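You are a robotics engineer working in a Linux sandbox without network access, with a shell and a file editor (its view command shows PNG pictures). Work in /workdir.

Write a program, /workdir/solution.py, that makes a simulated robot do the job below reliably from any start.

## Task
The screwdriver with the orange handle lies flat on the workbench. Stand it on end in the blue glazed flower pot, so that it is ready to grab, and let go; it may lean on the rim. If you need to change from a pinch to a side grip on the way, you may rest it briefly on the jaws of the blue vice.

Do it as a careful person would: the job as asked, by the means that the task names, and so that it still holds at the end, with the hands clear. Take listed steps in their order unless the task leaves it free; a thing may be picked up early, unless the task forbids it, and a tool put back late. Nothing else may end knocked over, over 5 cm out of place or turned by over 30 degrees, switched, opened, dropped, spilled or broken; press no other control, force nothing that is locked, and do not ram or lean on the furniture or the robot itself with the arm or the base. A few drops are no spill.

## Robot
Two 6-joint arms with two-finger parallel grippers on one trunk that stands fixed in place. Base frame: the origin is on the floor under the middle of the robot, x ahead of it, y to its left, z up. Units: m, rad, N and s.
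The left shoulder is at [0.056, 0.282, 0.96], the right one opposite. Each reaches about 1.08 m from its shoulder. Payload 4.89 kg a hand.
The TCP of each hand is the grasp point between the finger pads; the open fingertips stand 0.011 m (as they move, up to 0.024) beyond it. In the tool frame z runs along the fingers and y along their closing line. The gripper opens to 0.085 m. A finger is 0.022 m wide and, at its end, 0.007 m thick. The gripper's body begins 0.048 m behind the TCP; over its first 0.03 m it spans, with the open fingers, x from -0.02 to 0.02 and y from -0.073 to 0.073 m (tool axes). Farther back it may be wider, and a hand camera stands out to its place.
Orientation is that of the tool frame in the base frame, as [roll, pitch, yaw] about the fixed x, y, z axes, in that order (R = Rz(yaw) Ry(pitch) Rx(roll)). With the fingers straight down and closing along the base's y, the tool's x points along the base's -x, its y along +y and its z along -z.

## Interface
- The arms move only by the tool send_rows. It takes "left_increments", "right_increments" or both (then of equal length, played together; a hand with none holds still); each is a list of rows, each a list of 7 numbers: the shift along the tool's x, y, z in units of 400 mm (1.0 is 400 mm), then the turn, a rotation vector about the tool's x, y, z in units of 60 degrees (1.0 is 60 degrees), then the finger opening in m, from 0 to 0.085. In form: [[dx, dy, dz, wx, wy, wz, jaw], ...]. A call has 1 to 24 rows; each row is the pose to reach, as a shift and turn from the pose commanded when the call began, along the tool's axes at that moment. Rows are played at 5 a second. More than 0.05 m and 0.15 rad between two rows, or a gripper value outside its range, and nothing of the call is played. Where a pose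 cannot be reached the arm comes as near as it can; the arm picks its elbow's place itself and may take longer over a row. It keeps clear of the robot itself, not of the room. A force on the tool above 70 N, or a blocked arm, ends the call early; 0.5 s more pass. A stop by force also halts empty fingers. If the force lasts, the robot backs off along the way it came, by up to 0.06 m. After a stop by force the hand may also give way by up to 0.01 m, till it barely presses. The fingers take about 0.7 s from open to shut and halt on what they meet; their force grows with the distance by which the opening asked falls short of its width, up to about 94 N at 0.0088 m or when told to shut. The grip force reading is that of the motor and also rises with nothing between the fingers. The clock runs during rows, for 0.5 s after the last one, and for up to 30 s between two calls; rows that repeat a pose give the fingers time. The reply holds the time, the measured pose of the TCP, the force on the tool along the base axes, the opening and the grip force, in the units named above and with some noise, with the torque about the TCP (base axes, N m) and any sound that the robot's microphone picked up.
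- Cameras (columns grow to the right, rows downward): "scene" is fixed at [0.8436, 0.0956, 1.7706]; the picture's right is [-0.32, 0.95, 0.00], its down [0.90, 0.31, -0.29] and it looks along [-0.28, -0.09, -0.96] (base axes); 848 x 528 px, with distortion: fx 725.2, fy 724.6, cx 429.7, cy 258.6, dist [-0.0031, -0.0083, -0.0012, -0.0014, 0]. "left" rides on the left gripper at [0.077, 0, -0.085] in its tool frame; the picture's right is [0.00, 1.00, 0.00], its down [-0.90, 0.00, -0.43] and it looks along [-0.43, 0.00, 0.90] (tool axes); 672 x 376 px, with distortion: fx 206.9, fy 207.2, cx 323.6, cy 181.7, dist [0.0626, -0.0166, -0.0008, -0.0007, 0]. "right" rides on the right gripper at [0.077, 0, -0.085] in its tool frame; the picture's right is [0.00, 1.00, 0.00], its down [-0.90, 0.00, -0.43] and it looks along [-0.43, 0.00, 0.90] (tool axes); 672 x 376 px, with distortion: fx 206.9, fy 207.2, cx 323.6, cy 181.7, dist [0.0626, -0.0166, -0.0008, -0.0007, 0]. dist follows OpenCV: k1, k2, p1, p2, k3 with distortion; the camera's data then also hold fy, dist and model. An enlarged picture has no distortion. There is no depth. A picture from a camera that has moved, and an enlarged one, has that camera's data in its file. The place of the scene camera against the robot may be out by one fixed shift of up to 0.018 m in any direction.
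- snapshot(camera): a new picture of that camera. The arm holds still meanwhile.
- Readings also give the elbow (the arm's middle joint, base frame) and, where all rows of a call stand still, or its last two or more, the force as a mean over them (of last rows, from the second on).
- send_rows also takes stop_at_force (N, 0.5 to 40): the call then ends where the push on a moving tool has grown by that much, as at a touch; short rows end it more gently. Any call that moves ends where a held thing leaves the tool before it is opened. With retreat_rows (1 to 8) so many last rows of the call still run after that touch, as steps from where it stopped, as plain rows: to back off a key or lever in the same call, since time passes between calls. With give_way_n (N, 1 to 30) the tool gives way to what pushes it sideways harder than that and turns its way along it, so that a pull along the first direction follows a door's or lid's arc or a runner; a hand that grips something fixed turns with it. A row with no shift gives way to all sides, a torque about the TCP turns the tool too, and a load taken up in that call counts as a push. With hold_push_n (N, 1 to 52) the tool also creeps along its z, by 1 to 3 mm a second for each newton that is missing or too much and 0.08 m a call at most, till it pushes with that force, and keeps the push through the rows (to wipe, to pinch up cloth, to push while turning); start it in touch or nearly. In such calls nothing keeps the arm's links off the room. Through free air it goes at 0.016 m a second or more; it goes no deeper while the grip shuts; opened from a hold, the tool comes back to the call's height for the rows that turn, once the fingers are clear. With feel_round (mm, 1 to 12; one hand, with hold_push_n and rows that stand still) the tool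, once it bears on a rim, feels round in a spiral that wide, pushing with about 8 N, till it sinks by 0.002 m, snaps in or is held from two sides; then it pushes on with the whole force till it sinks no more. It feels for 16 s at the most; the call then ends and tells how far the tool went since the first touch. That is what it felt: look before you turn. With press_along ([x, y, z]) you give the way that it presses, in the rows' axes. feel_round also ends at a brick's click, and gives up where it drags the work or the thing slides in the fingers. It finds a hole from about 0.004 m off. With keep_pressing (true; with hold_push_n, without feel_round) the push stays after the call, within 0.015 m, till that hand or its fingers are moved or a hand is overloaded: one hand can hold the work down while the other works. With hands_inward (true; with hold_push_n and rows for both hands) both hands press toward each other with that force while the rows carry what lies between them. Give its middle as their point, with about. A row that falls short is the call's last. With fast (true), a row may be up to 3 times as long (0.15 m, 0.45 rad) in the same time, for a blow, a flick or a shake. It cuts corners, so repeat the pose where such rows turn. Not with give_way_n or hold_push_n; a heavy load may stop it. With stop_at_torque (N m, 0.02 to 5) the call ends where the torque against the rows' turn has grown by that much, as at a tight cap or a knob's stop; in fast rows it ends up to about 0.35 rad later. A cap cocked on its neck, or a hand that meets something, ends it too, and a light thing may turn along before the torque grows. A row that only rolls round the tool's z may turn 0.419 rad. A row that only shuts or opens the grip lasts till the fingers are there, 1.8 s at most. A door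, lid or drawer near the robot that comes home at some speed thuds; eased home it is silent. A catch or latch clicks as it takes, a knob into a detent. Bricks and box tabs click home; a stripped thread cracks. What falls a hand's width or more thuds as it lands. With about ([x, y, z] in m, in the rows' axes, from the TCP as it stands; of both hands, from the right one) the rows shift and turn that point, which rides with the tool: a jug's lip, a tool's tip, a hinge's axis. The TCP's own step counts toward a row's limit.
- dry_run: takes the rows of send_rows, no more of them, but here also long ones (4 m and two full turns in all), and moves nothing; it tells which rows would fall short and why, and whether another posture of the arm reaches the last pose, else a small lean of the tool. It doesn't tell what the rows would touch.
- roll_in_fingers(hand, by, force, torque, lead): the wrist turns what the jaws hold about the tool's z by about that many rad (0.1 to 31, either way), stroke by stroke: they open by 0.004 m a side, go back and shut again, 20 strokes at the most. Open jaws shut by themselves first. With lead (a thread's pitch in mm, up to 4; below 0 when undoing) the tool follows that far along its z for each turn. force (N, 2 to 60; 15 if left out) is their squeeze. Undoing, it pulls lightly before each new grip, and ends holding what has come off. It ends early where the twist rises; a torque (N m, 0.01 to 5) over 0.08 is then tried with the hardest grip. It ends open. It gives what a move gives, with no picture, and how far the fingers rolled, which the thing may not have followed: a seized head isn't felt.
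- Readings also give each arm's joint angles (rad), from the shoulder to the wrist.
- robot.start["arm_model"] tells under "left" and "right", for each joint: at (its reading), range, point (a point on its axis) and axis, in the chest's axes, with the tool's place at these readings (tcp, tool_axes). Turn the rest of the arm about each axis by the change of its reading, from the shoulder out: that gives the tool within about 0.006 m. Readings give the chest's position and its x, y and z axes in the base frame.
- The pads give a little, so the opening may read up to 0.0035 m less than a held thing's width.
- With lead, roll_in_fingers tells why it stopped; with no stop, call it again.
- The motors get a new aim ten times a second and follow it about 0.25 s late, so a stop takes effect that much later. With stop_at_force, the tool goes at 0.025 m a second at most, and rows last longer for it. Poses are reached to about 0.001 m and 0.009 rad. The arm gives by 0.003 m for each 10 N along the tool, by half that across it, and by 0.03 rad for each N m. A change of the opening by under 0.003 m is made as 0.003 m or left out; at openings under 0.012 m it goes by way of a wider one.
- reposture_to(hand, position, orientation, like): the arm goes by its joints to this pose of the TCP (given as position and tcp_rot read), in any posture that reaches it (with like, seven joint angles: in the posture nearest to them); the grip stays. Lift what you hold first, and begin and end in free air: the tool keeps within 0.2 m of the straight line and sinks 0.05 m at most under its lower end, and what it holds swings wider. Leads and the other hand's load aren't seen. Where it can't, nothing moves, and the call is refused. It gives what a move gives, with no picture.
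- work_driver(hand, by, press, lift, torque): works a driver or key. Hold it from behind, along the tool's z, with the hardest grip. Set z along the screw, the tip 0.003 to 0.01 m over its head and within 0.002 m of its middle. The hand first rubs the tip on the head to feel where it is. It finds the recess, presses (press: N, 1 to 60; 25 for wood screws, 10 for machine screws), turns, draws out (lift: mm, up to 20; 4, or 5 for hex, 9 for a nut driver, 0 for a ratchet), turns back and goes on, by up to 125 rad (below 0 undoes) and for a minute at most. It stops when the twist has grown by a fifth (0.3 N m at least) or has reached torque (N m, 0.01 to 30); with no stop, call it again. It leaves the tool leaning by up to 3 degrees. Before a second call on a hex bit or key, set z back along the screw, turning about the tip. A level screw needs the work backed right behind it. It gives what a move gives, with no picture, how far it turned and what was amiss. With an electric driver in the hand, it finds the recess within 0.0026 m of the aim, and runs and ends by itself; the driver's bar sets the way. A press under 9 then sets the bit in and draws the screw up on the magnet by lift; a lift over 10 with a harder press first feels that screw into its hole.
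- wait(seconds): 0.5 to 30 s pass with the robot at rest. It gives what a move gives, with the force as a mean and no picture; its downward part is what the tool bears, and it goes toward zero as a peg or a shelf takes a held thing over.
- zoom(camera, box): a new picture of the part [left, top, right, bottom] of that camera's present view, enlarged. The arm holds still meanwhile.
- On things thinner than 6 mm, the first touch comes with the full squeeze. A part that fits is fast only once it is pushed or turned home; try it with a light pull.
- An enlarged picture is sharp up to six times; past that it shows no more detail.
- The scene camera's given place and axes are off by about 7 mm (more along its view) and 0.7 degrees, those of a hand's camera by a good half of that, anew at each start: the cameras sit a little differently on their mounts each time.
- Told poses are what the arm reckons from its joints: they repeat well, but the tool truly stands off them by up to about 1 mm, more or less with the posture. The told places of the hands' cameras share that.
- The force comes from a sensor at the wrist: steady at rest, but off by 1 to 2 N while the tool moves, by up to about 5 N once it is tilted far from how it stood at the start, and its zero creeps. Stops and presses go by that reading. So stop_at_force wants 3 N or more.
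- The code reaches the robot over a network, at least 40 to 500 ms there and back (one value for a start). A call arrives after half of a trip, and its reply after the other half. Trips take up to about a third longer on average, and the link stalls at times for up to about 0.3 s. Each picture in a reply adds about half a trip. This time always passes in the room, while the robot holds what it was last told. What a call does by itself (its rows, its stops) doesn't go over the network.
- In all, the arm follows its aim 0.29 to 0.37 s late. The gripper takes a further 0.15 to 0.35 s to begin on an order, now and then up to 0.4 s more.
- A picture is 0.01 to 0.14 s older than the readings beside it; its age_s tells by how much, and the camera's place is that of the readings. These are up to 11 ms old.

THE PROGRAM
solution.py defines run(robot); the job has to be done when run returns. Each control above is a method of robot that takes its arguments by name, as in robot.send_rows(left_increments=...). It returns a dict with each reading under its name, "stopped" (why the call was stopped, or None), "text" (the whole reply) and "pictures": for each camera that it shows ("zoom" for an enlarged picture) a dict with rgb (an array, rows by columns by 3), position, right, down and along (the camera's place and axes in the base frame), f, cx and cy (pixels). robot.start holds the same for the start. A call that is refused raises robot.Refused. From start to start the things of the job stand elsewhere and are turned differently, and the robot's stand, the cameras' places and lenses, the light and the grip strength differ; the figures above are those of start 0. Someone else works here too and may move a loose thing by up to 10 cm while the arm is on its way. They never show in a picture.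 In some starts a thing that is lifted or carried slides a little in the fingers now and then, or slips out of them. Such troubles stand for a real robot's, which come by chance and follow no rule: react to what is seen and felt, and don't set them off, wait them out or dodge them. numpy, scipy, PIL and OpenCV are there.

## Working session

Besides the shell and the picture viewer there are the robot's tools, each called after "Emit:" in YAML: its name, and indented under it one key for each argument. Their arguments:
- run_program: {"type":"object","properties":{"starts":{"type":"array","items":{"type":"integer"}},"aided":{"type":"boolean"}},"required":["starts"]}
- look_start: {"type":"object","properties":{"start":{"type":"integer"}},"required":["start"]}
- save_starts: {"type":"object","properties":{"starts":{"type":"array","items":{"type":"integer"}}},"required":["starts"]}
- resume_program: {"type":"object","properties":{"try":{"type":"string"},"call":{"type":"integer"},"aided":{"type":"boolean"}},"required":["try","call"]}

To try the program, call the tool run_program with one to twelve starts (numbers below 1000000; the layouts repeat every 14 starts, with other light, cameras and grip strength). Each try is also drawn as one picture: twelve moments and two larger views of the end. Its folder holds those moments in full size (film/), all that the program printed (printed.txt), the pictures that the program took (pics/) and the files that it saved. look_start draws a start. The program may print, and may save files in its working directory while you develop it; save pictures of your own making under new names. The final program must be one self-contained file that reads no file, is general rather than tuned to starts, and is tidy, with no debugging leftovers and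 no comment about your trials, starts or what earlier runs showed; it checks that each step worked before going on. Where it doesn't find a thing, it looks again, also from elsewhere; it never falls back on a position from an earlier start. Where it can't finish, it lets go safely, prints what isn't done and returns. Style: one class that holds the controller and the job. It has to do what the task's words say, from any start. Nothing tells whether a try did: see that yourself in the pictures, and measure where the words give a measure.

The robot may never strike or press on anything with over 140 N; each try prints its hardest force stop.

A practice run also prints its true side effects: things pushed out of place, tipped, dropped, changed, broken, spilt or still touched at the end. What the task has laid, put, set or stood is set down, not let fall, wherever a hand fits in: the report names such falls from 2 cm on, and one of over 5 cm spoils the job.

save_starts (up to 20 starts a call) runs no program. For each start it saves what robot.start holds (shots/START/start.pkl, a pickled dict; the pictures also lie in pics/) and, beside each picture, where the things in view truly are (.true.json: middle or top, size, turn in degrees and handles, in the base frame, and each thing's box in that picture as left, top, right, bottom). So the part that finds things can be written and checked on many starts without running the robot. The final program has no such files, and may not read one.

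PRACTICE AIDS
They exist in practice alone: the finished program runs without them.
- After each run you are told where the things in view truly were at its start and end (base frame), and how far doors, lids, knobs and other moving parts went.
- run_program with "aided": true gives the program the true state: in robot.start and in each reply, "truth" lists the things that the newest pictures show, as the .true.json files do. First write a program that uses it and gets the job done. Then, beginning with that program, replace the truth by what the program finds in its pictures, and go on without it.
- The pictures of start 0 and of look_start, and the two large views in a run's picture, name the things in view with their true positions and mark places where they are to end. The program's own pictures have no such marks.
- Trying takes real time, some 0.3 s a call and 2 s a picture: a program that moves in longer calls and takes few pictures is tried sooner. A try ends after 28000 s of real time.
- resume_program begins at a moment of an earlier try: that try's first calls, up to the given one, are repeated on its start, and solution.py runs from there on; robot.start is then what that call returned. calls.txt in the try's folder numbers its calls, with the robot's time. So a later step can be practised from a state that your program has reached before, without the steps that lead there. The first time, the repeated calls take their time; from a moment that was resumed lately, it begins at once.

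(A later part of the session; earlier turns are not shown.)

View /workdir/my/scenes0.png

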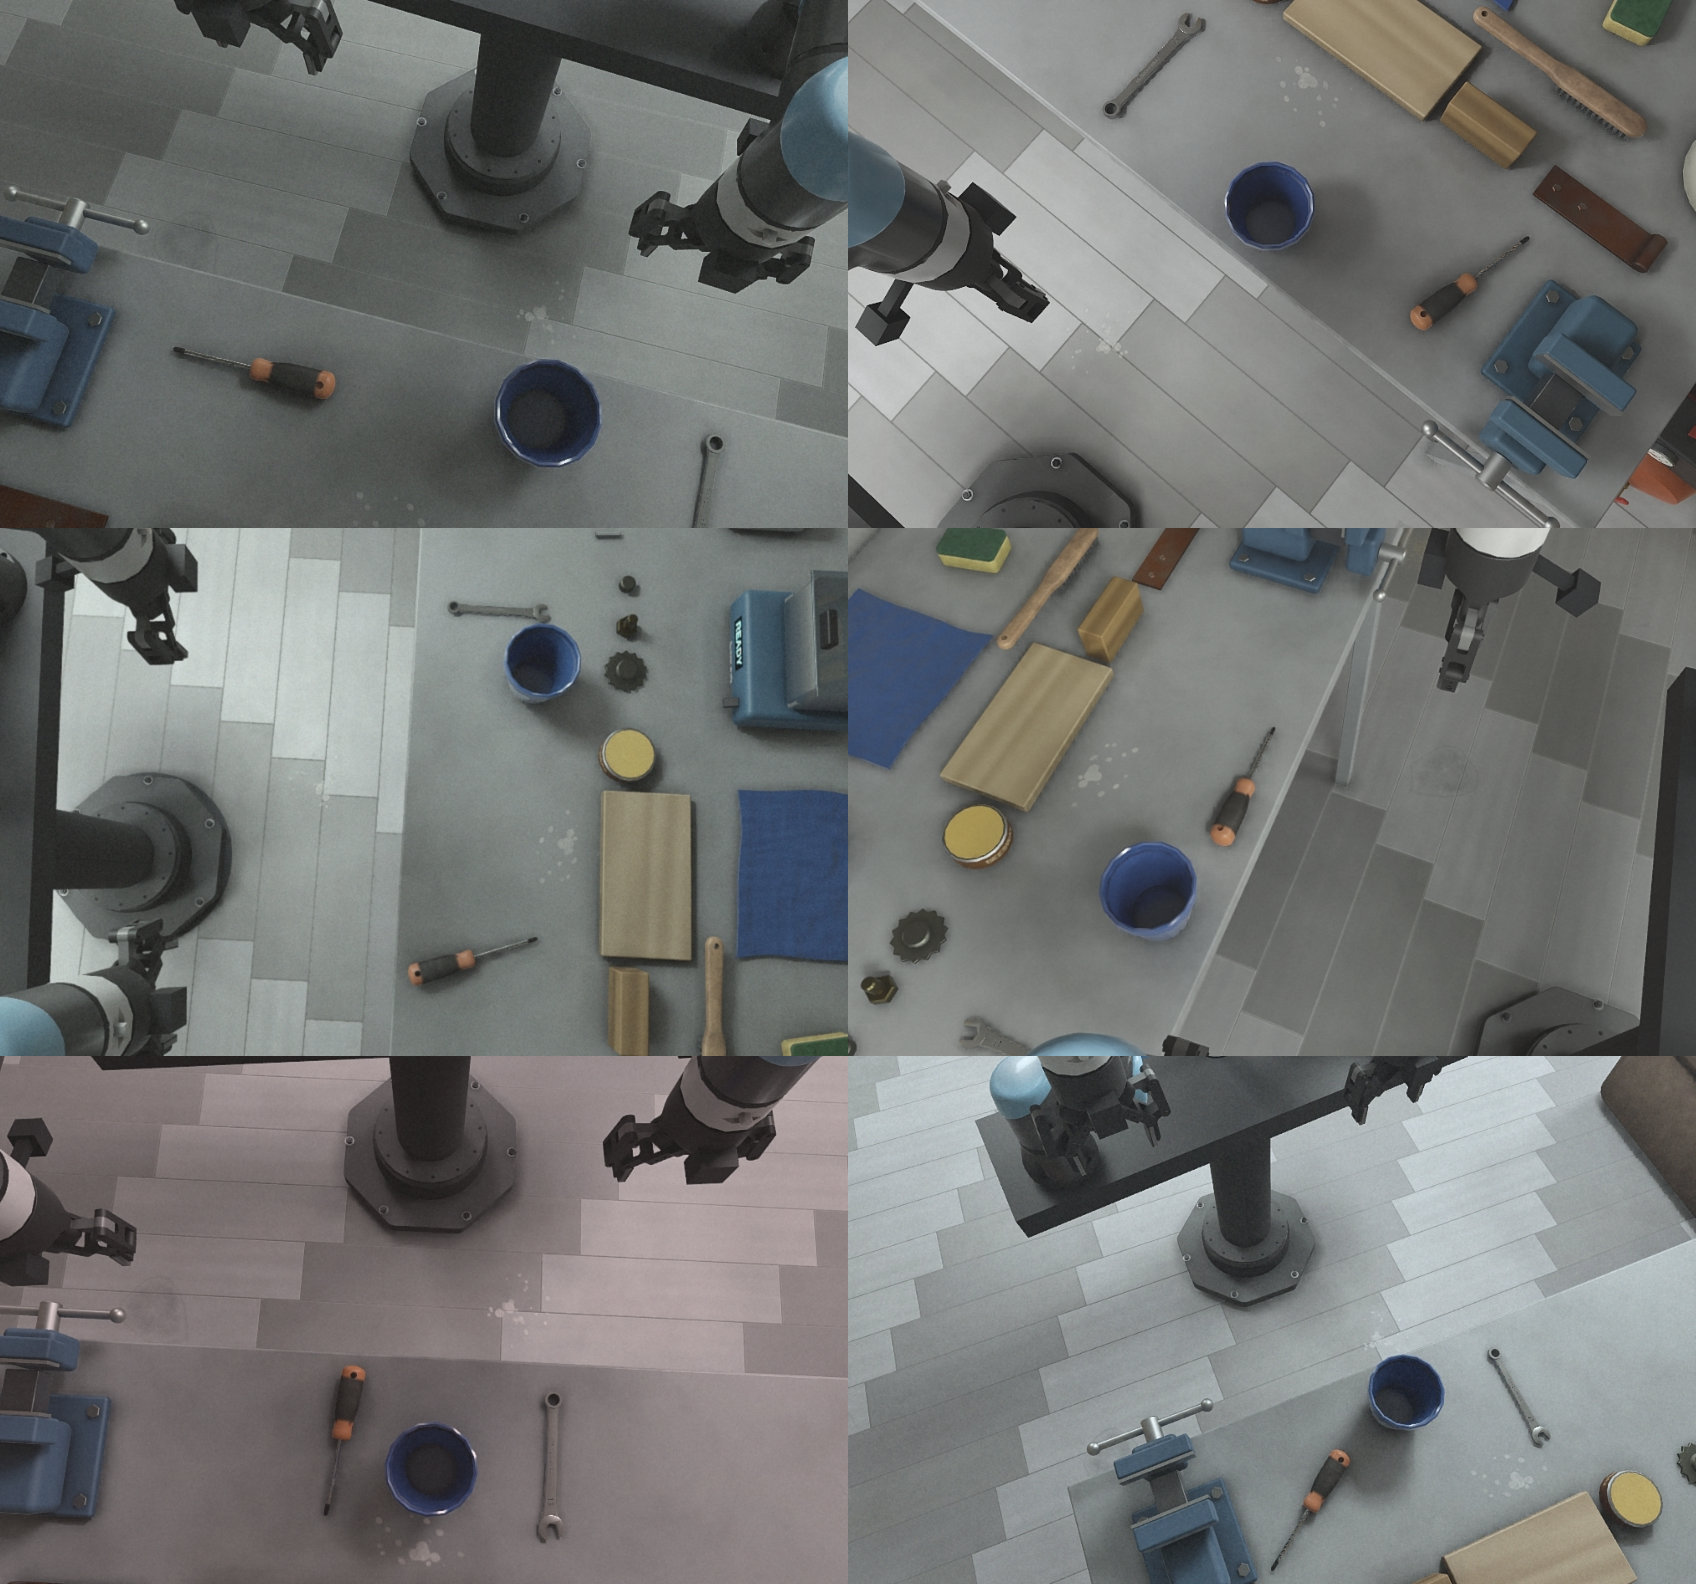

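View /workdir/my/scenes1.png

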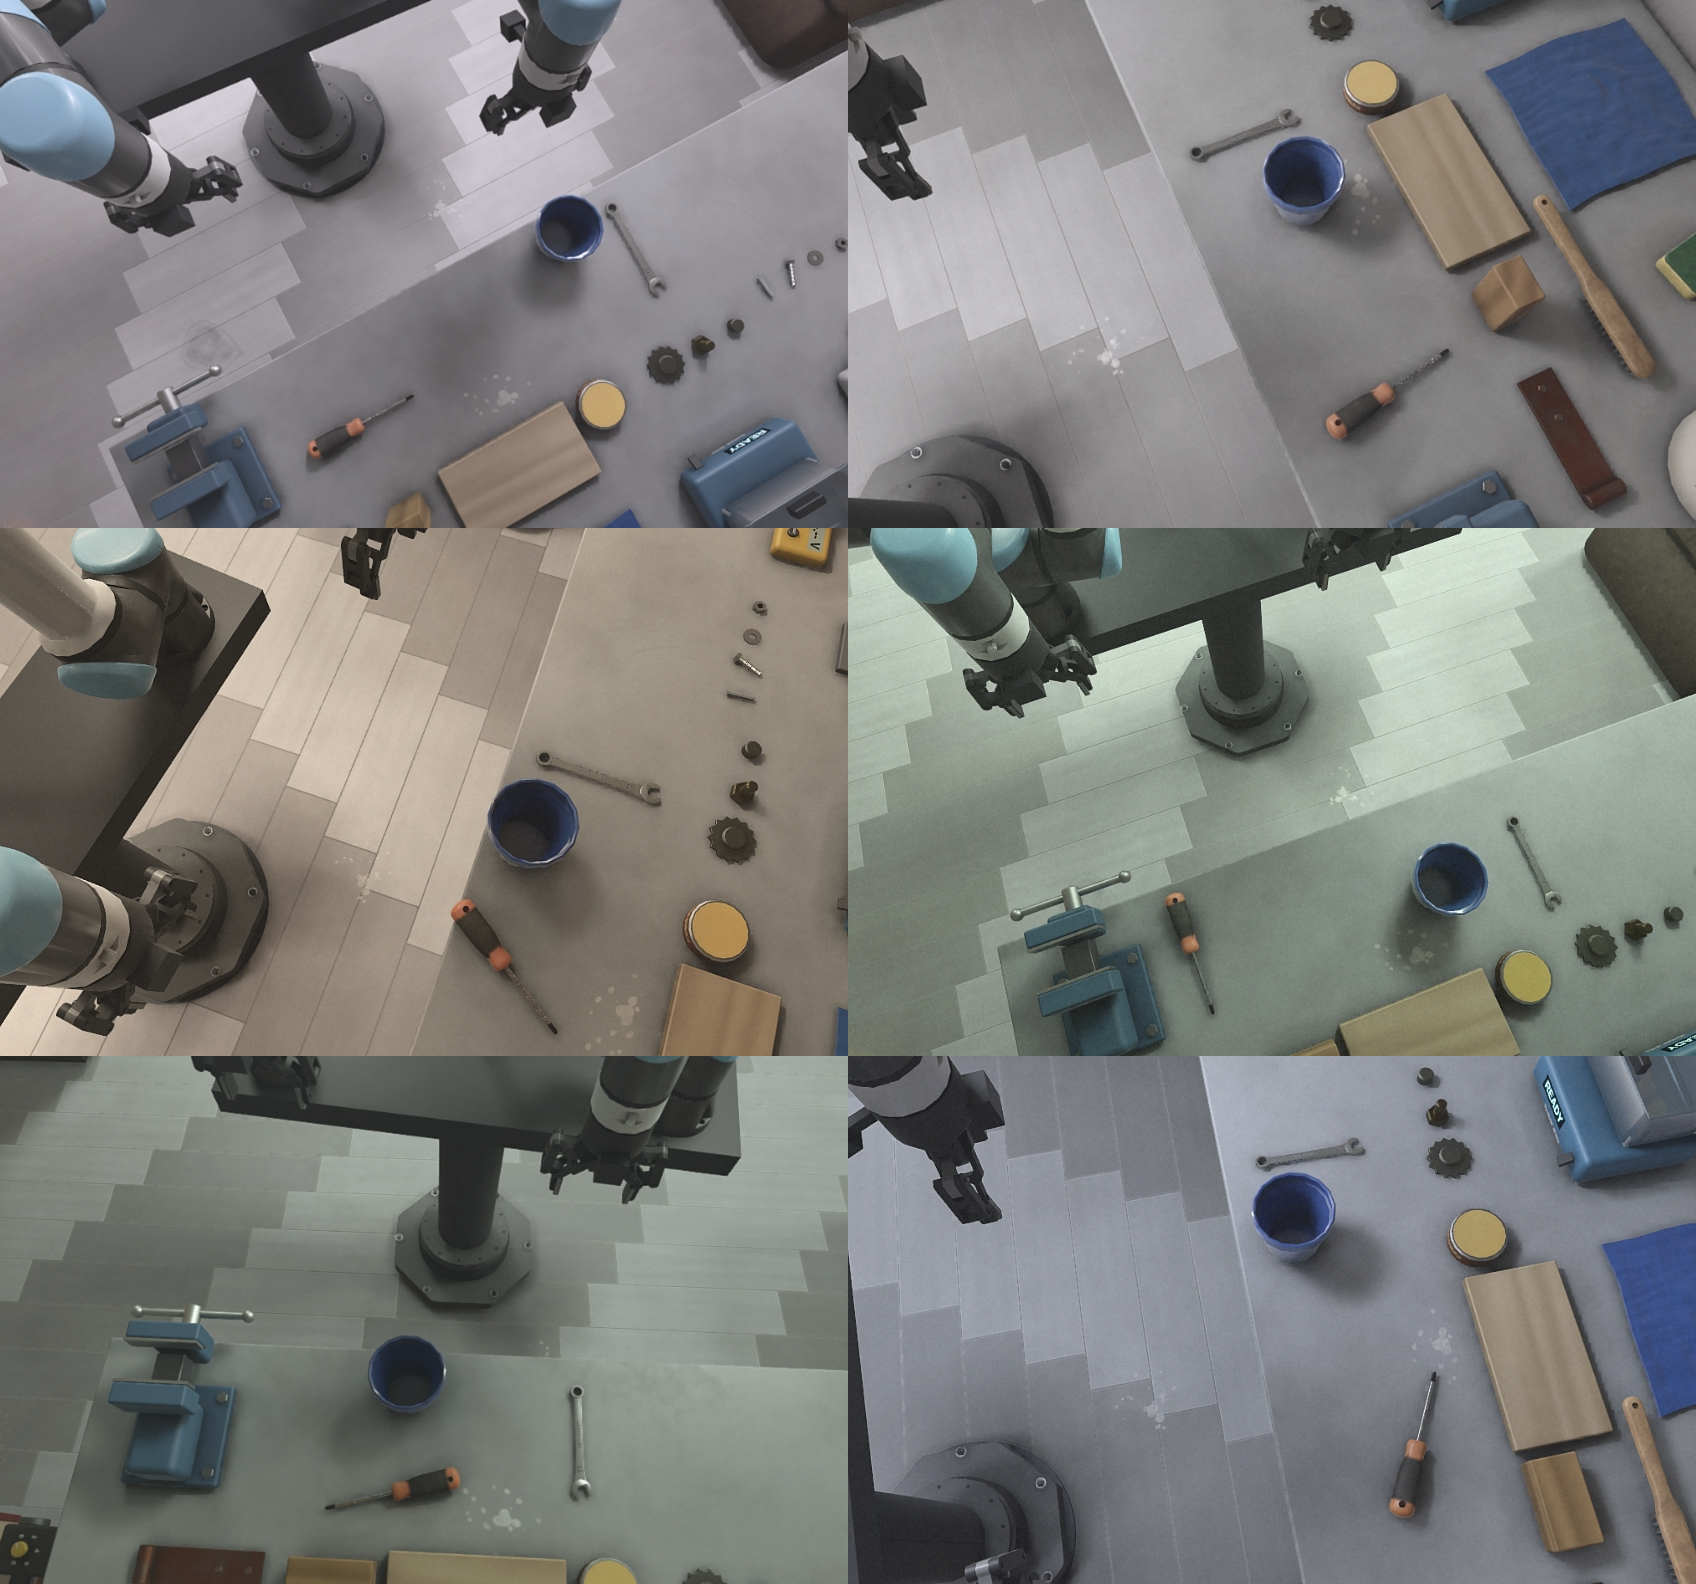

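View /workdir/my/scenes2.png

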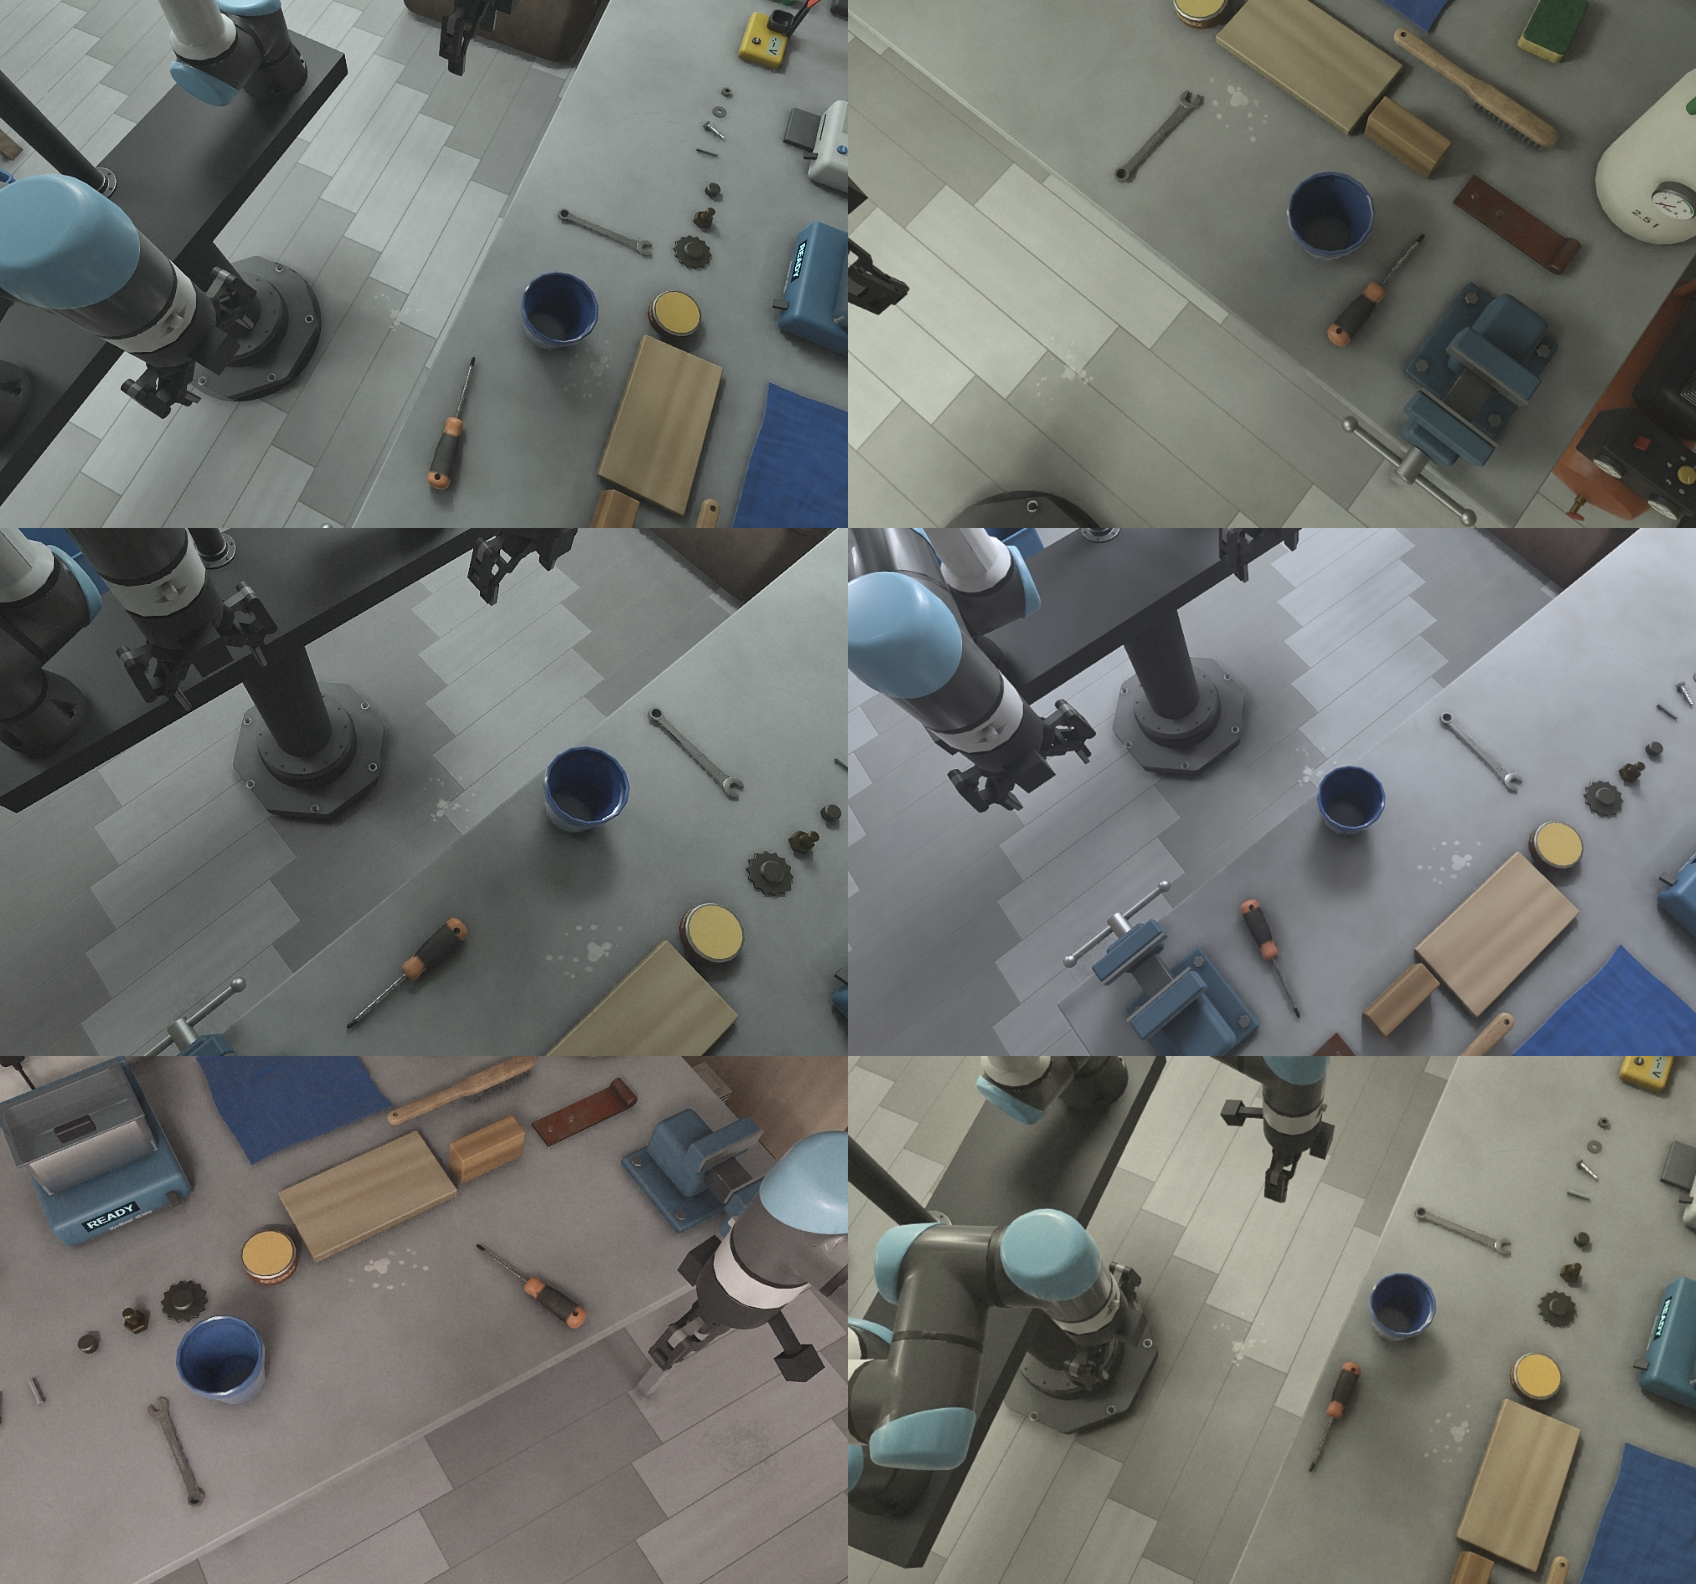

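```bash
cd /workdir && cat > solution.py <<'E'
import numpy as np, pickle, time
from scipy.spatial.transform import Rotation as Rot
def pose(r,h): return np.array(r[h+'_position']), Rot.from_euler('xyz',r[h+'_tcp_rot']).as_matrix()
def proj(pic,P):
    d=np.array(P)-pic['position']; z=d@pic['along']
    return pic['cx']+pic['f']*(d@pic['right'])/z, pic['cy']+pic['f']*(d@pic['down'])/z
def tool(yaw,tilt,roll=0):
    return Rot.from_euler('z',yaw).as_matrix()@Rot.from_euler('y',-tilt).as_matrix()@np.diag([-1.,1,-1])@Rot.from_euler('z',roll).as_matrix()
def run(robot):
    S={'r':robot.start}
    def move(h,p,R,jaw,**k):
        p0,R0=pose(S['r'],h)
        d=R0.T@(np.array(p)-p0); w=Rot.from_matrix(R0.T@R).as_rotvec()
        n=int(max(1,np.ceil(np.linalg.norm(d)/0.04),np.ceil(np.linalg.norm(w)/0.14)))
        rows=[list(d*(i+1)/n/0.4)+list(w*(i+1)/n/np.radians(60))+[jaw] for i in range(n)]
        t=time.time()
        S['r']=robot.send_rows(**{h+'_increments':rows},**k)
        print('move',time.time()-t,S['r']['text'],list(S['r'].keys()),list(S['r']['pictures']))
    T={t['name']:t for t in robot.start['truth']}
    print(T)
    sd=T['cross screwdriver']; pot=T['blue pot']
    sc=robot.start['pictures']['scene']
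    for P in (sd['centre'],np.array(pot['top'])+[0,0,.05]):
        u,v=proj(sc,P)
        r=robot.zoom(camera='scene',box=[int(u-90),int(v-70),int(u+90),int(v+70)])
        print(r['text'],{k:(v if k!='rgb' else v.shape) for k,v in r['pictures']['zoom'].items()})
    h=np.array(sd['centre'])
    move('right',h+[0,0,0.15],tool(0,0),0.085)
    r=robot.snapshot(camera='right'); print(r['text'],list(r.keys()))
    u,v=proj(r['pictures']['right'],sd['centre'])
    r=robot.zoom(camera='right',box=[int(u-110),int(v-50),int(u+110),int(v+50)])
    print(r['text'],{k:(v if k!='rgb' else v.shape) for k,v in r['pictures']['zoom'].items()})
    c=np.array(pot['top'])
    move('left',c+[-0.13,0,0.14],tool(0,np.radians(65)),0.085)
    r=robot.snapshot(camera='left')
    u,v=proj(r['pictures']['left'],c+[0,0,.045])
    r=robot.zoom(camera='left',box=[int(u-80),int(v-65),int(u+80),int(v+65)])
    r=robot.dry_run(left_increments=[[0,0,2,0,0,0,0.085]]); print(r)
    r=robot.snapshot(camera='scene')
E
```

```text
(no output)
```

Emit:
run_program:
  starts: [0]
  aided: true

```text
start 0: the program ran to its end; ended at 8 s after 10 calls; force stops 0; side effects: none; picture: runs/002_start0/film.png
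truly, at the start (base frame, m): cross screwdriver middle [0.8, -0.149, 0.898], turned -84.0 degrees; blue pot top [0.745, 0.193, 0.888], turned 5.0 degrees; glazed flower pot middle [0.745, 0.193, 0.931], turned 5.0 degrees; spanner middle [0.787, 0.407, 0.887], turned 4.0 degrees; bench vice handle middle [0.697, -0.414, 0.938], turned to 0.0 degrees (shut 0.0, open 360.0); bench vice jaw middle [0.747, -0.41, 0.964], slid to 0.0 (shut -0.02, open 0.052)
truly, at the end (base frame, m): cross screwdriver middle [0.8, -0.149, 0.898], turned -84.0 degrees; blue pot top [0.745, 0.193, 0.888], turned 5.0 degrees; glazed flower pot middle [0.745, 0.193, 0.931], turned 5.0 degrees; oak offcut middle [1.028, -0.139, 0.913], turned -86.0 degrees; bench vice jaw middle [0.747, -0.41, 0.964], slid to 0.0 (shut -0.02, open 0.052); bench vice handle middle [0.697, -0.414, 0.938], turned to 0.0 degrees (shut 0.0, open 360.0); spanner middle [0.787, 0.407, 0.887], turned 4.0 degrees; rusty gate hinge middle [1.041, -0.324, 0.894], turned -86.0 degrees; pine board middle [1.044, 0.053, 0.892], turned -86.0 degrees; wire brush middle [1.15, -0.16, 0.903], turned -86.0 degrees; open wax tin middle [1.001, 0.225, 0.896], turned -86.0 degrees; bicycle sprocket middle [0.991, 0.36, 0.889], turned 4.0 degrees
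truly, parts that move: bench vice handle turns from 0 (shut) to 360 (open) degrees: 0 at the start, 0 to 0 on the way, 0 at the end; bench vice jaw slides from -20 (shut) to 52 (open) mm: 0 at the start, 0 to 0 on the way, 0 at the end
position', 'right_tcp_rot', 'right_contact_force', 'right_moment', 'right_grip_width', 'right_finger_force', 'right_joint angles', 'right_elbow', "left joints allow a turn about the tool's z of", 'chest position', 'chest axes', 'truth', 'pictures'] []
{'stopped': None, 'text': 'left hand would fall short: row 1 (row 1: joint 3 at its end (1 is at the shoulder); short by 0.259 m and 0.0 rad; no clear posture reaches the last pose from here)', 'left hand would fall short': 'row 1 (row 1: joint 3 at its end (1 is at the shoulder); short by 0.259 m and 0.0 rad; no clear posture reaches the last pose from here)', 'truth': [{'name': 'cross screwdriver', 'centre': [0.8, -0.149, 0.898], 'size': [0.204, 0.034, 0.031], 'yaw': -84.0, 'tilt': 0, 'foot_top_z': [0.883, 0.914], 'handles': [[0.794, -0.092, 0.898]]}, {'name': 'blue pot', 'top': [0.745, 0.193, 0.888], 'size': [0.055, 0.055], 'yaw': 5.0}, {'name': 'glazed flower pot', 'centre': [0.745, 0.193, 0.931], 'size': [0.116, 0.116, 0.095], 'yaw': 5.0, 'tilt': 0, 'foot_top_z': [0.883, 0.978]}, {'name': 'oak offcut', 'centre': [1.028, -0.139, 0.913], 'size': [0.11, 0.04, 0.06], 'yaw': -86.0, 'tilt': 0, 'foot_top_z': [0.883, 0.943]}, {'name': 'bench vice jaw', 'centre': [0.747, -0.41, 0.964], 'moves': 'slides', 'axis': [1.0, 0.07, 0.0], 'now': 0.0, 'shut_open': [-0.02, 0.052]}, {'name': 'bench vice handle', 'centre': [0.697, -0.414, 0.938], 'handles': [[0.698, -0.474, 0.938]], 'moves': 'turns', 'axis': [1.0, 0.07, 0.0], 'pivot': [0.722, -0.412, 0.938], 'now': 0.0, 'shut_open': [0.0, 360.0]}, {'name': 'spanner',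 'centre': [0.787, 0.407, 0.887], 'size': [0.188, 0.032, 0.01], 'yaw': 4.0, 'tilt': 1, 'foot_top_z': [0.881, 0.893], 'handles': [[0.788, 0.406, 0.887]]}, {'name': 'rusty gate hinge', 'centre': [1.041, -0.324, 0.894], 'size': [0.171, 0.05, 0.022], 'yaw': -86.0, 'tilt': 0, 'foot_top_z': [0.883, 0.905]}, {'name': 'pine board', 'centre': [1.044, 0.053, 0.892], 'size': [0.24, 0.13, 0.018], 'yaw': -86.0, 'tilt': 0, 'foot_top_z': [0.883, 0.901]}, {'name': 'wire brush', 'centre': [1.15, -0.16, 0.903], 'size': [0.266, 0.03, 0.04], 'yaw': -86.0, 'tilt': 0, 'foot_top_z': [0.883, 0.923], 'handles': [[1.144, -0.084, 0.916]]}, {'name': 'open wax tin', 'centre': [1.001, 0.225, 0.896], 'size': [0.08, 0.08, 0.026], 'yaw': -86.0, 'tilt': 0, 'foot_top_z': [0.883, 0.909]}, {'name': 'bicycle sprocket', 'centre': [0.991, 0.36, 0.889], 'size': [0.066, 0.068, 0.013], 'yaw': 4.0, 'tilt': 0, 'foot_top_z': [0.883, 0.896]}], 'pictures': {}}
```

```bash
cd /workdir && ls -R runs/002_start0; cat runs/002_start0/calls.txt; cut -c1-1500 runs/002_start0/printed.txt | sed -n 2,48p | cut -c1-700
```

```text
runs/002_start0:
calls.txt
film
film.png
pics
printed.txt
solution.py

runs/002_start0/film:
00_0s.png
01_0s.png
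02_7s.png
03_7s.png
04_7s.png
05_7s.png
06_8s.png
07_8s.png
08_8s.png
09_8s.png
10_8s.png
11_8s.png

runs/002_start0/pics:
000_left.json
000_left.png
000_right.json
000_right.png
000_scene.json
000_scene.png
001_zoom.json
001_zoom.png
002_zoom.json
002_zoom.png
004_right.json
004_right.png
005_zoom.json
005_zoom.png
008_left.json
008_left.png
009_zoom.json
009_zoom.png
011_scene.json
011_scene.png
1 0.2 s zoom
2 0.6 s zoom
3 3.2 s send_rows
4 3.5 s snapshot
5 3.8 s zoom
6 6.6 s send_rows
7 6.8 s snapshot
8 7.1 s zoom
9 7.5 s dry_run
10 7.7 s snapshot
3.75 times; it has an f, cx and cy of its own {'position': array([0.8436, 0.0956, 1.7706]), 'right': array([-0.3219,  0.9468,  0.    ]), 'down': array([ 0.9048,  0.3076, -0.2946]), 'along': array([-0.2789, -0.0948, -0.9556]), 'f': 2722.0, 'cx': 1105.7, 'cy': -182.0, 'age_s': 0.081, 'rgb': (527, 848, 3)}
3.74 times; it has an f, cx and cy of its own {'position': array([0.8436, 0.0956, 1.7706]), 'right': array([-0.3219,  0.9468,  0.    ]), 'down': array([ 0.9048,  0.3076, -0.2946]), 'along': array([-0.2789, -0.0948, -0.9556]), 'f': 2713.8, 'cx': 9.9, 'cy': -357.8, 'age_s': 0.11, 'rgb': (527, 848, 3)}
move 2.2903027534484863 time_s: 3.2
left_position: [0.5775, 0.2708, 1.1044]
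left_tcp_rot: [-3.14, 0.0, 3.141]
left_contact_force: [0.2, 0.1, 0.0]
left_moment: [-0.01, 0.03, -0.01]
left_grip_width: 0.0851
left_finger_force: 0.1
left_joint angles: [0.03, 0.075, 0.0, 1.592, 1.665, 1.569, 0.028]
left_elbow: [0.092, 0.4122, 1.3841]
right_position: [0.8003, -0.1494, 1.0488]
right_tcp_rot: [-3.142, -0.002, 3.142]
right_contact_force: [0.1, 0.6, -0.1]
right_moment: [-0.09, 0.01, 0.01]
right_grip_width: 0.0851
right_finger_force: 0.3
right_joint angles: [0.18, 0.737, 0.0, 0.794, 1.529, 1.571, 0.18]
right_elbow: [0.3402, -0.3619, 1.275]
right joints allow a turn about the tool's z of: [2.793, -3.142]
chest position: [0.0001, 0.0001, 0.9599]
chest axes: [[1.0, 0.0001, 0.0002], [-0.0001, 1.0, -0.0001], [-0.0002, 0.0001, 1.0]] ['stopped', 'text', 'time_s', 'left_position', 'left_tcp_rot', 'left_contact_force', 'left_moment', 'left_grip_width', 'left_finger_force', 'left_joint angles', 'left_elbow', 'right_position', 'right_tcp_rot', 'right_contact_force', 'right_moment', 'right_grip_width', 'right_finger_force', 'right_joint angles', 'right_elbow', "right joints allow a turn about the tool's z of", 'chest position', 'chest axes', 'truth', 'pictures'] []
taken ['stopped', 'text', 'taken', 'truth', 'pictures']
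3.10 times; it has an f, cx and cy of its own {'position': array([ 0.7244, -0.1499,  1.1332]), 'right': array([-1.9e-03,  1.0e+00,  1.0e-04]), 'down': array([0.9025, 0.0017, 0.4307]), 'along': array([ 4.307e-01,  9.000e-04, -9.025e-01]), 'f': 642.4, 'cx': 334.4, 'cy': 276.6, 'age_s': 0.025, 'rgb': (378, 672, 3)}
move 2.3907158374786377 time_s: 6.6
left_position: [0.6149, 0.1924, 1.0279]
left_tcp_rot: [3.135, 1.133, 3.136]
left_contact_force: [-0.4, 1.2, 0.6]
left_moment: [-0.14, 0.06, -0.07]
left_grip_width: 0.0851
left_finger_force: 0.0
left_joint angles: [0.262, 0.291, 0.0, 2.262, 3.672, 1.81, 0.112]
left_elbow: [0.1759, 0.3819, 1.3671]
right_position: [0.7999, -0.1494, 1.0481]
right_tcp_rot: [-3.142, 0.0, 3.142]
right_contact_force: [0.3, 0.1, -0.2]
right_moment: [-0.01, 0.05, 0.0]
right_grip_width: 0.0851
right_finger_force: 0.0
right_joint angles: [0.18, 0.733, 0.0, 0.801, 1.536, 1.571, 0.18]
right_elbow: [0.339, -0.3619, 1.276]
left joints allow a turn about the tool's z of: [3.142, -2.793]
chest position: [0.0002, -0.0, 0.9599]
chest axes: [[1.0, 0.0, -0.0001], [0.0, 1.0, 0.0], [0.0001, 0.0, 1.0]] ['stopped', 'text', 'time_s', 'left_position', 'left_tcp_rot', 'left_contact_force', 'left_moment', 'left_grip_width', 'left_finger_force', 'left_joint angles', 'left_elbow', 'right_position', 'right_tcp_rot', 'right_contact_force', 'right_moment', 'right_grip_width', 'right_finger_force', 'right_joint angles', 'right_elbow', "left joints allow a turn about the tool's z of", 'chest position', 'chest axes', 'truth', 'pictures'] []
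{'stopped': None, 'text': 'left hand would fall short: row 1 (row 1: joint 3 at its end (1 is at the shoulder); short by 0.259 m and 0.0 rad; no clear posture reaches the last pose from here)', 'left hand would fall short': 'row 1 (row 1: joint 3 at its end (1 is at the shoulder); short by 0.259 m and 0.0 rad; no clear posture reaches the last pose from here)', 'truth': [{'name': 'cross screwdriver', 'centre': [0.8, -0.149, 0.898], 'size': [0.204, 0.034, 0.031], 'yaw': -84.0, 'tilt': 0, 'foot_top_z': [0.883, 0.914], 'handles': [[0.794, -0.092, 0.898]]}, {'name': 'blue pot', 'top': [0.745, 0.193, 0.888], 'size': [0.055, 0.055], 'yaw': 5.0}, {'name': 'glazed flower pot', 'centre': [0.745, 0.19
```

View /workdir/runs/002_start0/film.png

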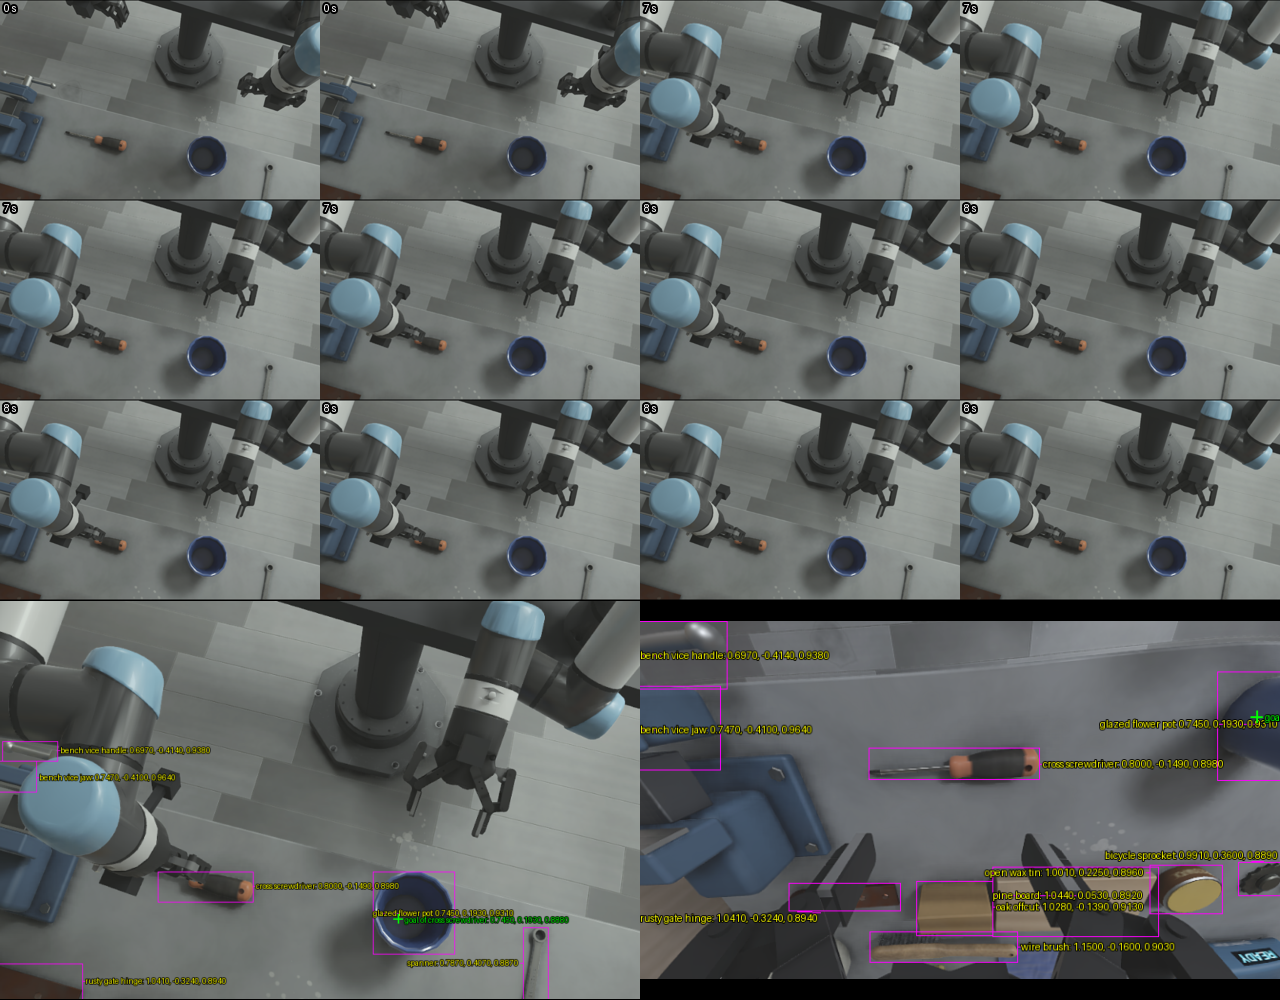

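```bash
cd /workdir && cat > mont.py <<'E'
import sys
from PIL import Image, ImageDraw
out=sys.argv[1]; cols=int(sys.argv[2]); w=int(sys.argv[3]); fs=sys.argv[4:]
ims=[Image.open(f).convert('RGB') for f in fs]
ims=[i.resize((w,int(i.height*w/i.width)),Image.LANCZOS) for i in ims]
h=max(i.height for i in ims); rows=(len(ims)+cols-1)//cols
M=Image.new('RGB',(w*cols,h*rows))
for k,(i,f) in enumerate(zip(ims,fs)):
    ImageDraw.Draw(i).text((3,3),f.replace('runs/','').replace('pics/','').replace('.png',''),fill=(255,255,0))
    M.paste(i,((k%cols)*w,(k//cols)*h))
M.save(out)
E
python3 mont.py my/m.png 2 760 runs/002_start0/pics/*zoom.png
```

```text
(no output)
```

View /workdir/my/m.png

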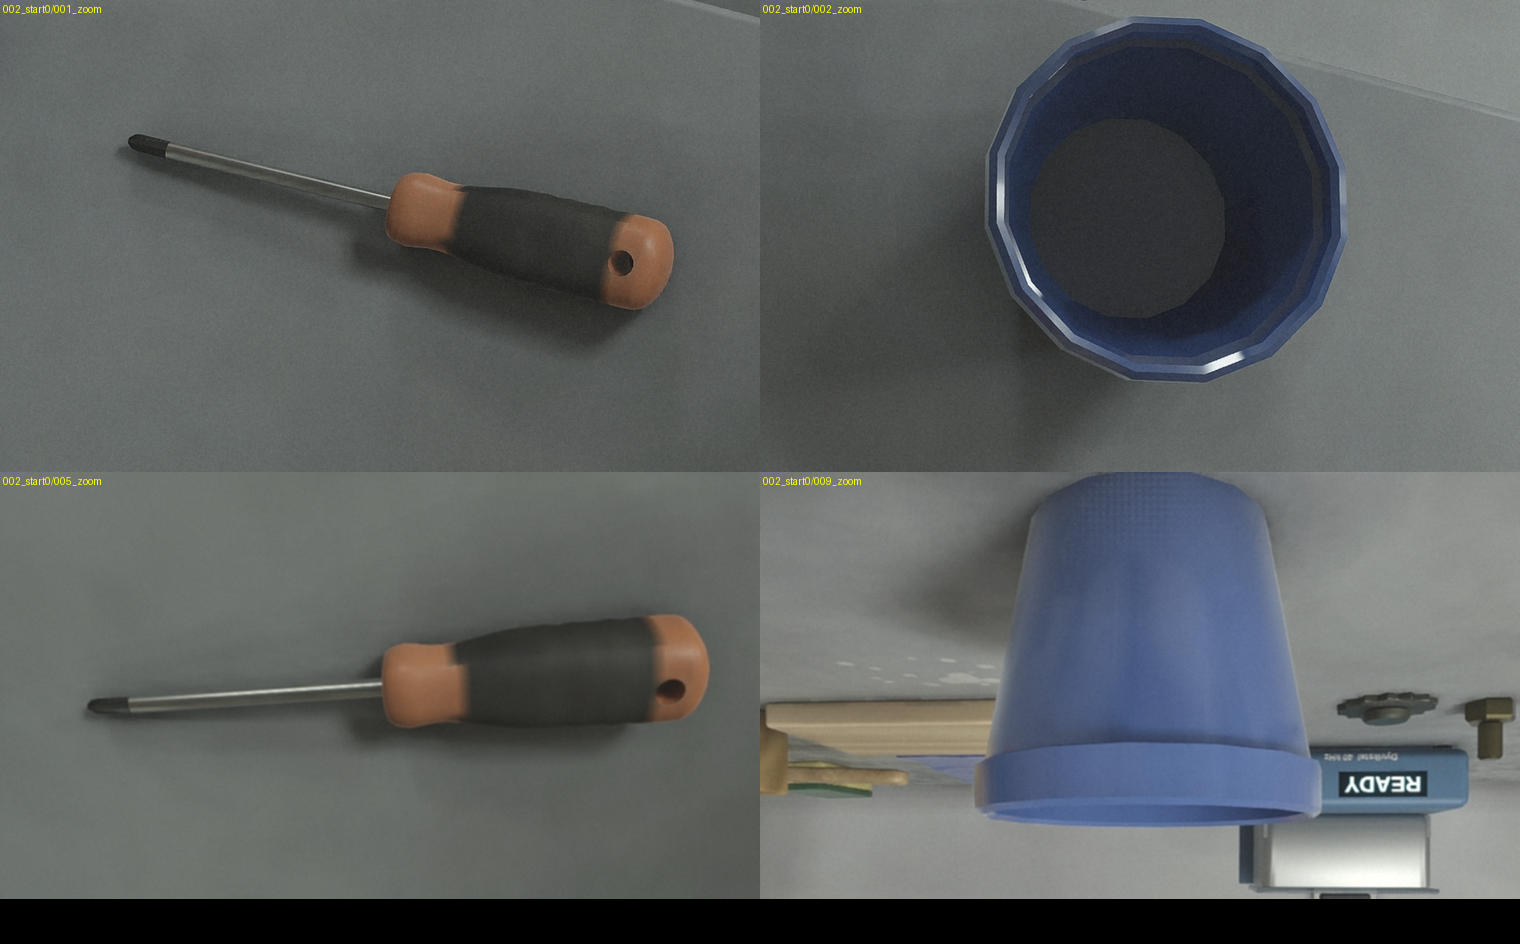

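```bash
cd /workdir && mkdir -p dev && cat > dev/base.py <<'E'
import numpy as np, pickle, time
from scipy.spatial.transform import Rotation as Rot
UP=np.array([0,0,1.])
def unit(v): return v/np.linalg.norm(v,axis=-1,keepdims=True)
def rot(a,t): return Rot.from_rotvec(np.asarray(a,float)*t).as_matrix()
def pose(r,h): return np.array(r[h+'_position']), Rot.from_euler('xyz',r[h+'_tcp_rot']).as_matrix()
def proj(pic,P):
    d=np.array(P)-pic['position']; z=d@pic['along']
    return pic['cx']+pic['f']*(d@pic['right'])/z, pic['cy']+pic['f']*(d@pic['down'])/z
def tool(yaw,tilt,roll=0):
    return Rot.from_euler('z',yaw).as_matrix()@Rot.from_euler('y',-tilt).as_matrix()@np.diag([-1.,1,-1])@Rot.from_euler('z',roll).as_matrix()
def ik(h,p,R):
    s=1 if h=='right' else -1
    base=np.array([0.06,-s*0.42,0.96]); z=R[:,2]
    W=p-0.2422*z-base; rho=np.hypot(W[0],W[1])
    phi=np.arctan2(W[1],W[0])-np.arcsin(s*0.134/rho)
    n=np.array([-np.sin(phi),np.cos(phi),0]); f=np.array([np.cos(phi),np.sin(phi),0])
    a5=unit(np.cross(z,n)); J=W-0.1*a5
    r,hh=J@f,J[2]; d=np.hypot(r,hh); a,b=0.425,0.392
    q3=np.arccos(np.clip((d*d-a*a-b*b)/(2*a*b),-1,1))
    q2=np.arctan2(r,hh)-np.arctan2(b*np.sin(q3),a+b*np.cos(q3))
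    q4=q2+q3+np.arctan2(a5[2],a5@f)
    q5=np.arccos(s*(z@n))
    roll=np.arctan2(R[:,1]@a5,-R[:,0]@a5)
    return np.array([s*phi,q2,q3,q4,q5,s*roll]),d,roll
class Dev:
    def __init__(s,robot):
        s.robot=robot; s.r=robot.start; s.jaw={'left':.085,'right':.085}
    def play(s,h,poses,jaws=None,**k):
        if jaws is None: jaws=[s.jaw[h]]*len(poses)
        for i in range(0,len(poses),24):
            p0,R0=pose(s.r,h)
            rows=[list(R0.T@(p-p0)/.4)+list(Rot.from_matrix(R0.T@R).as_rotvec()/np.radians(60))+[j] for (p,R),j in zip(poses[i:i+24],jaws[i:i+24])]
            s.r=s.robot.send_rows(**{h+'_increments':rows},**k)
            s.jaw[h]=rows[-1][-1]
            s.show(h,poses[min(i+23,len(poses)-1)])
            if s.r['stopped']: break
    def show(s,h,goal=None):
        r=s.r; p,R=pose(r,h)
        extra={k:v for k,v in r.items() if k not in s.robot.start and 'allow' not in k}
        print(r['time_s'],h,p,'err',None if goal is None else np.round(p-goal[0],4),'F',r[h+'_contact_force'],r[h+'_moment'],'w',r[h+'_grip_width'],r[h+'_finger_force'],'dq',np.abs(np.delete(r[h+'_joint angles'],2)-ik(h,p,R)[0]).max().round(3),r['stopped'],extra)
    def path(s,h,p,R,step=0.04,turn=0.12):
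        p0,R0=pose(s.r,h)
        r0,r1=ik(h,p0,R0)[2],ik(h,p,R)[2]
        def at(t):
            q=p0+(p-p0)*t; z=unit(R0[:,2]*(1-t)+R[:,2]*t)
            y=unit(np.cross(z,[-1,0,-0.3])); M=np.c_[np.cross(y,z),y,z]
            return q,M@rot([0,0,1],r0+(r1-r0)*t-ik(h,q,M)[2])
        n=max(1,int(np.ceil(np.linalg.norm(p-p0)/step)))
        while True:
            P=[at(i/n) for i in range(n+1)]
            if max(Rot.from_matrix(a[1].T@b[1]).magnitude() for a,b in zip(P,P[1:]))<turn: return P[1:]
            n+=1
    def move(s,h,p,R,step=0.04,turn=0.12,**k): s.play(h,s.path(h,np.array(p,float),R,step,turn),**k)
    def grip(s,h,w,n=1):
        w0=s.r[h+'_grip_width']
        s.play(h,[pose(s.r,h)]*n,list(np.clip(np.linspace(w0,w,n+1)[1:],0,.085)))
    def zoom(s,cam,P,half):
        pic=s.robot.start['pictures'][cam] if cam=='scene' else s.robot.snapshot(camera=cam)['pictures'][cam]
        u,v=proj(pic,P); H,W=pic['rgb'].shape[:2]
        k=half*pic['f']/((np.array(P)-pic['position'])@pic['along'])
        r=s.robot.zoom(camera=cam,box=[int(max(0,u-k)),int(max(0,v-k)),int(min(W,u+k)),int(min(H,v+k))])
        return {t['name']:t for t in r['truth']}
    def snap(s,cam):
        r=s.robot.snapshot(camera=cam)
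        return {t['name']:t for t in r['truth']}
E
cat dev/base.py > solution.py; cat >> solution.py <<'E'
def run(robot):
    D=Dev(robot)
    T={t['name']:t for t in robot.start['truth']}
    sd=T['cross screwdriver']; c=np.array(T['blue pot']['top']); L=sd['size'][0]
    h='right'
    yaw=np.radians(sd['yaw']); u=np.array([np.cos(yaw),np.sin(yaw),0]); al=np.radians(40)
    zt=sd['foot_top_z'][0]; tip=np.array(sd['centre'])+u*L/2
    R=tool(yaw,al,np.pi)
    g=tip-u*0.78*L
    corner=R@np.array([-0.011,0,0.022])
    p=g.copy(); p[:2]-=corner[:2]; p[2]=zt+0.002-corner[2]
    print('ik',ik(h,p,R))
    D.move(h,[0.76,-0.15,1.12],tool(0,np.radians(88),np.pi/2)); D.snap('scene'); D.zoom('scene',[0.66,-0.15,1.12],0.14)
    D.move(h,p+[0,0,0.13],R); D.snap(h)
    D.move(h,p+[0,0,0.04],R); D.snap(h)
    D.grip(h,0.055)
    D.move(h,p+[0,0,0.008],R)
    D.move(h,p-[0,0,0.015],R,step=0.002,stop_at_force=4)
    print('touch height',pose(D.r,h)[0][2]-zt)
    D.move(h,p,R); D.snap(h)
    D.grip(h,0.0); T=D.snap(h); print(T['cross screwdriver'])
    p1,R1=pose(D.r,h); tipT=R1.T@(tip-p1); tipT[1]=0; uT=R1.T@u
    D.move(h,p+[0,0,0.16],R); T=D.snap(h); print(T['cross screwdriver'])
    D.r=robot.wait(seconds=1); D.show(h)
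    c=np.array(D.snap('scene')['blue pot']['top'])
    head=np.arctan2(c[1]+0.3,c[0])
    Rp=tool(head,np.pi/2-al,0)
    print('axis',Rp@uT, ik(h,c-Rp@tipT,Rp))
    D.move(h,p+[0,0,0.26],Rp)
    D.move(h,c+[0,0,0.12]-Rp@tipT,Rp); T=D.snap(h); print(T['cross screwdriver']); D.snap('left'); D.snap('scene')
    D.move(h,c+[0,0,0.012]-Rp@tipT,Rp)
    D.move(h,c-[0,0,0.012]-Rp@tipT,Rp,step=0.0015,stop_at_force=3); T=D.snap(h); print(T['cross screwdriver'])
    p2,R2=pose(D.r,h); print('tip',p2+R2@tipT-c)
    D.grip(h,0.04,3); print(D.snap(h)['cross screwdriver'])
    D.grip(h,0.085,6); print(D.snap(h)['cross screwdriver'])
    D.move(h,p2-R2[:,2]*0.06+[0,0,0.1],R2); print(D.snap(h))
    for i in range(3):
        D.r=robot.wait(seconds=5); print(D.zoom('scene',c+[0,0,.1],0.12).get('cross screwdriver'))
E
```

```text
(no output)
```

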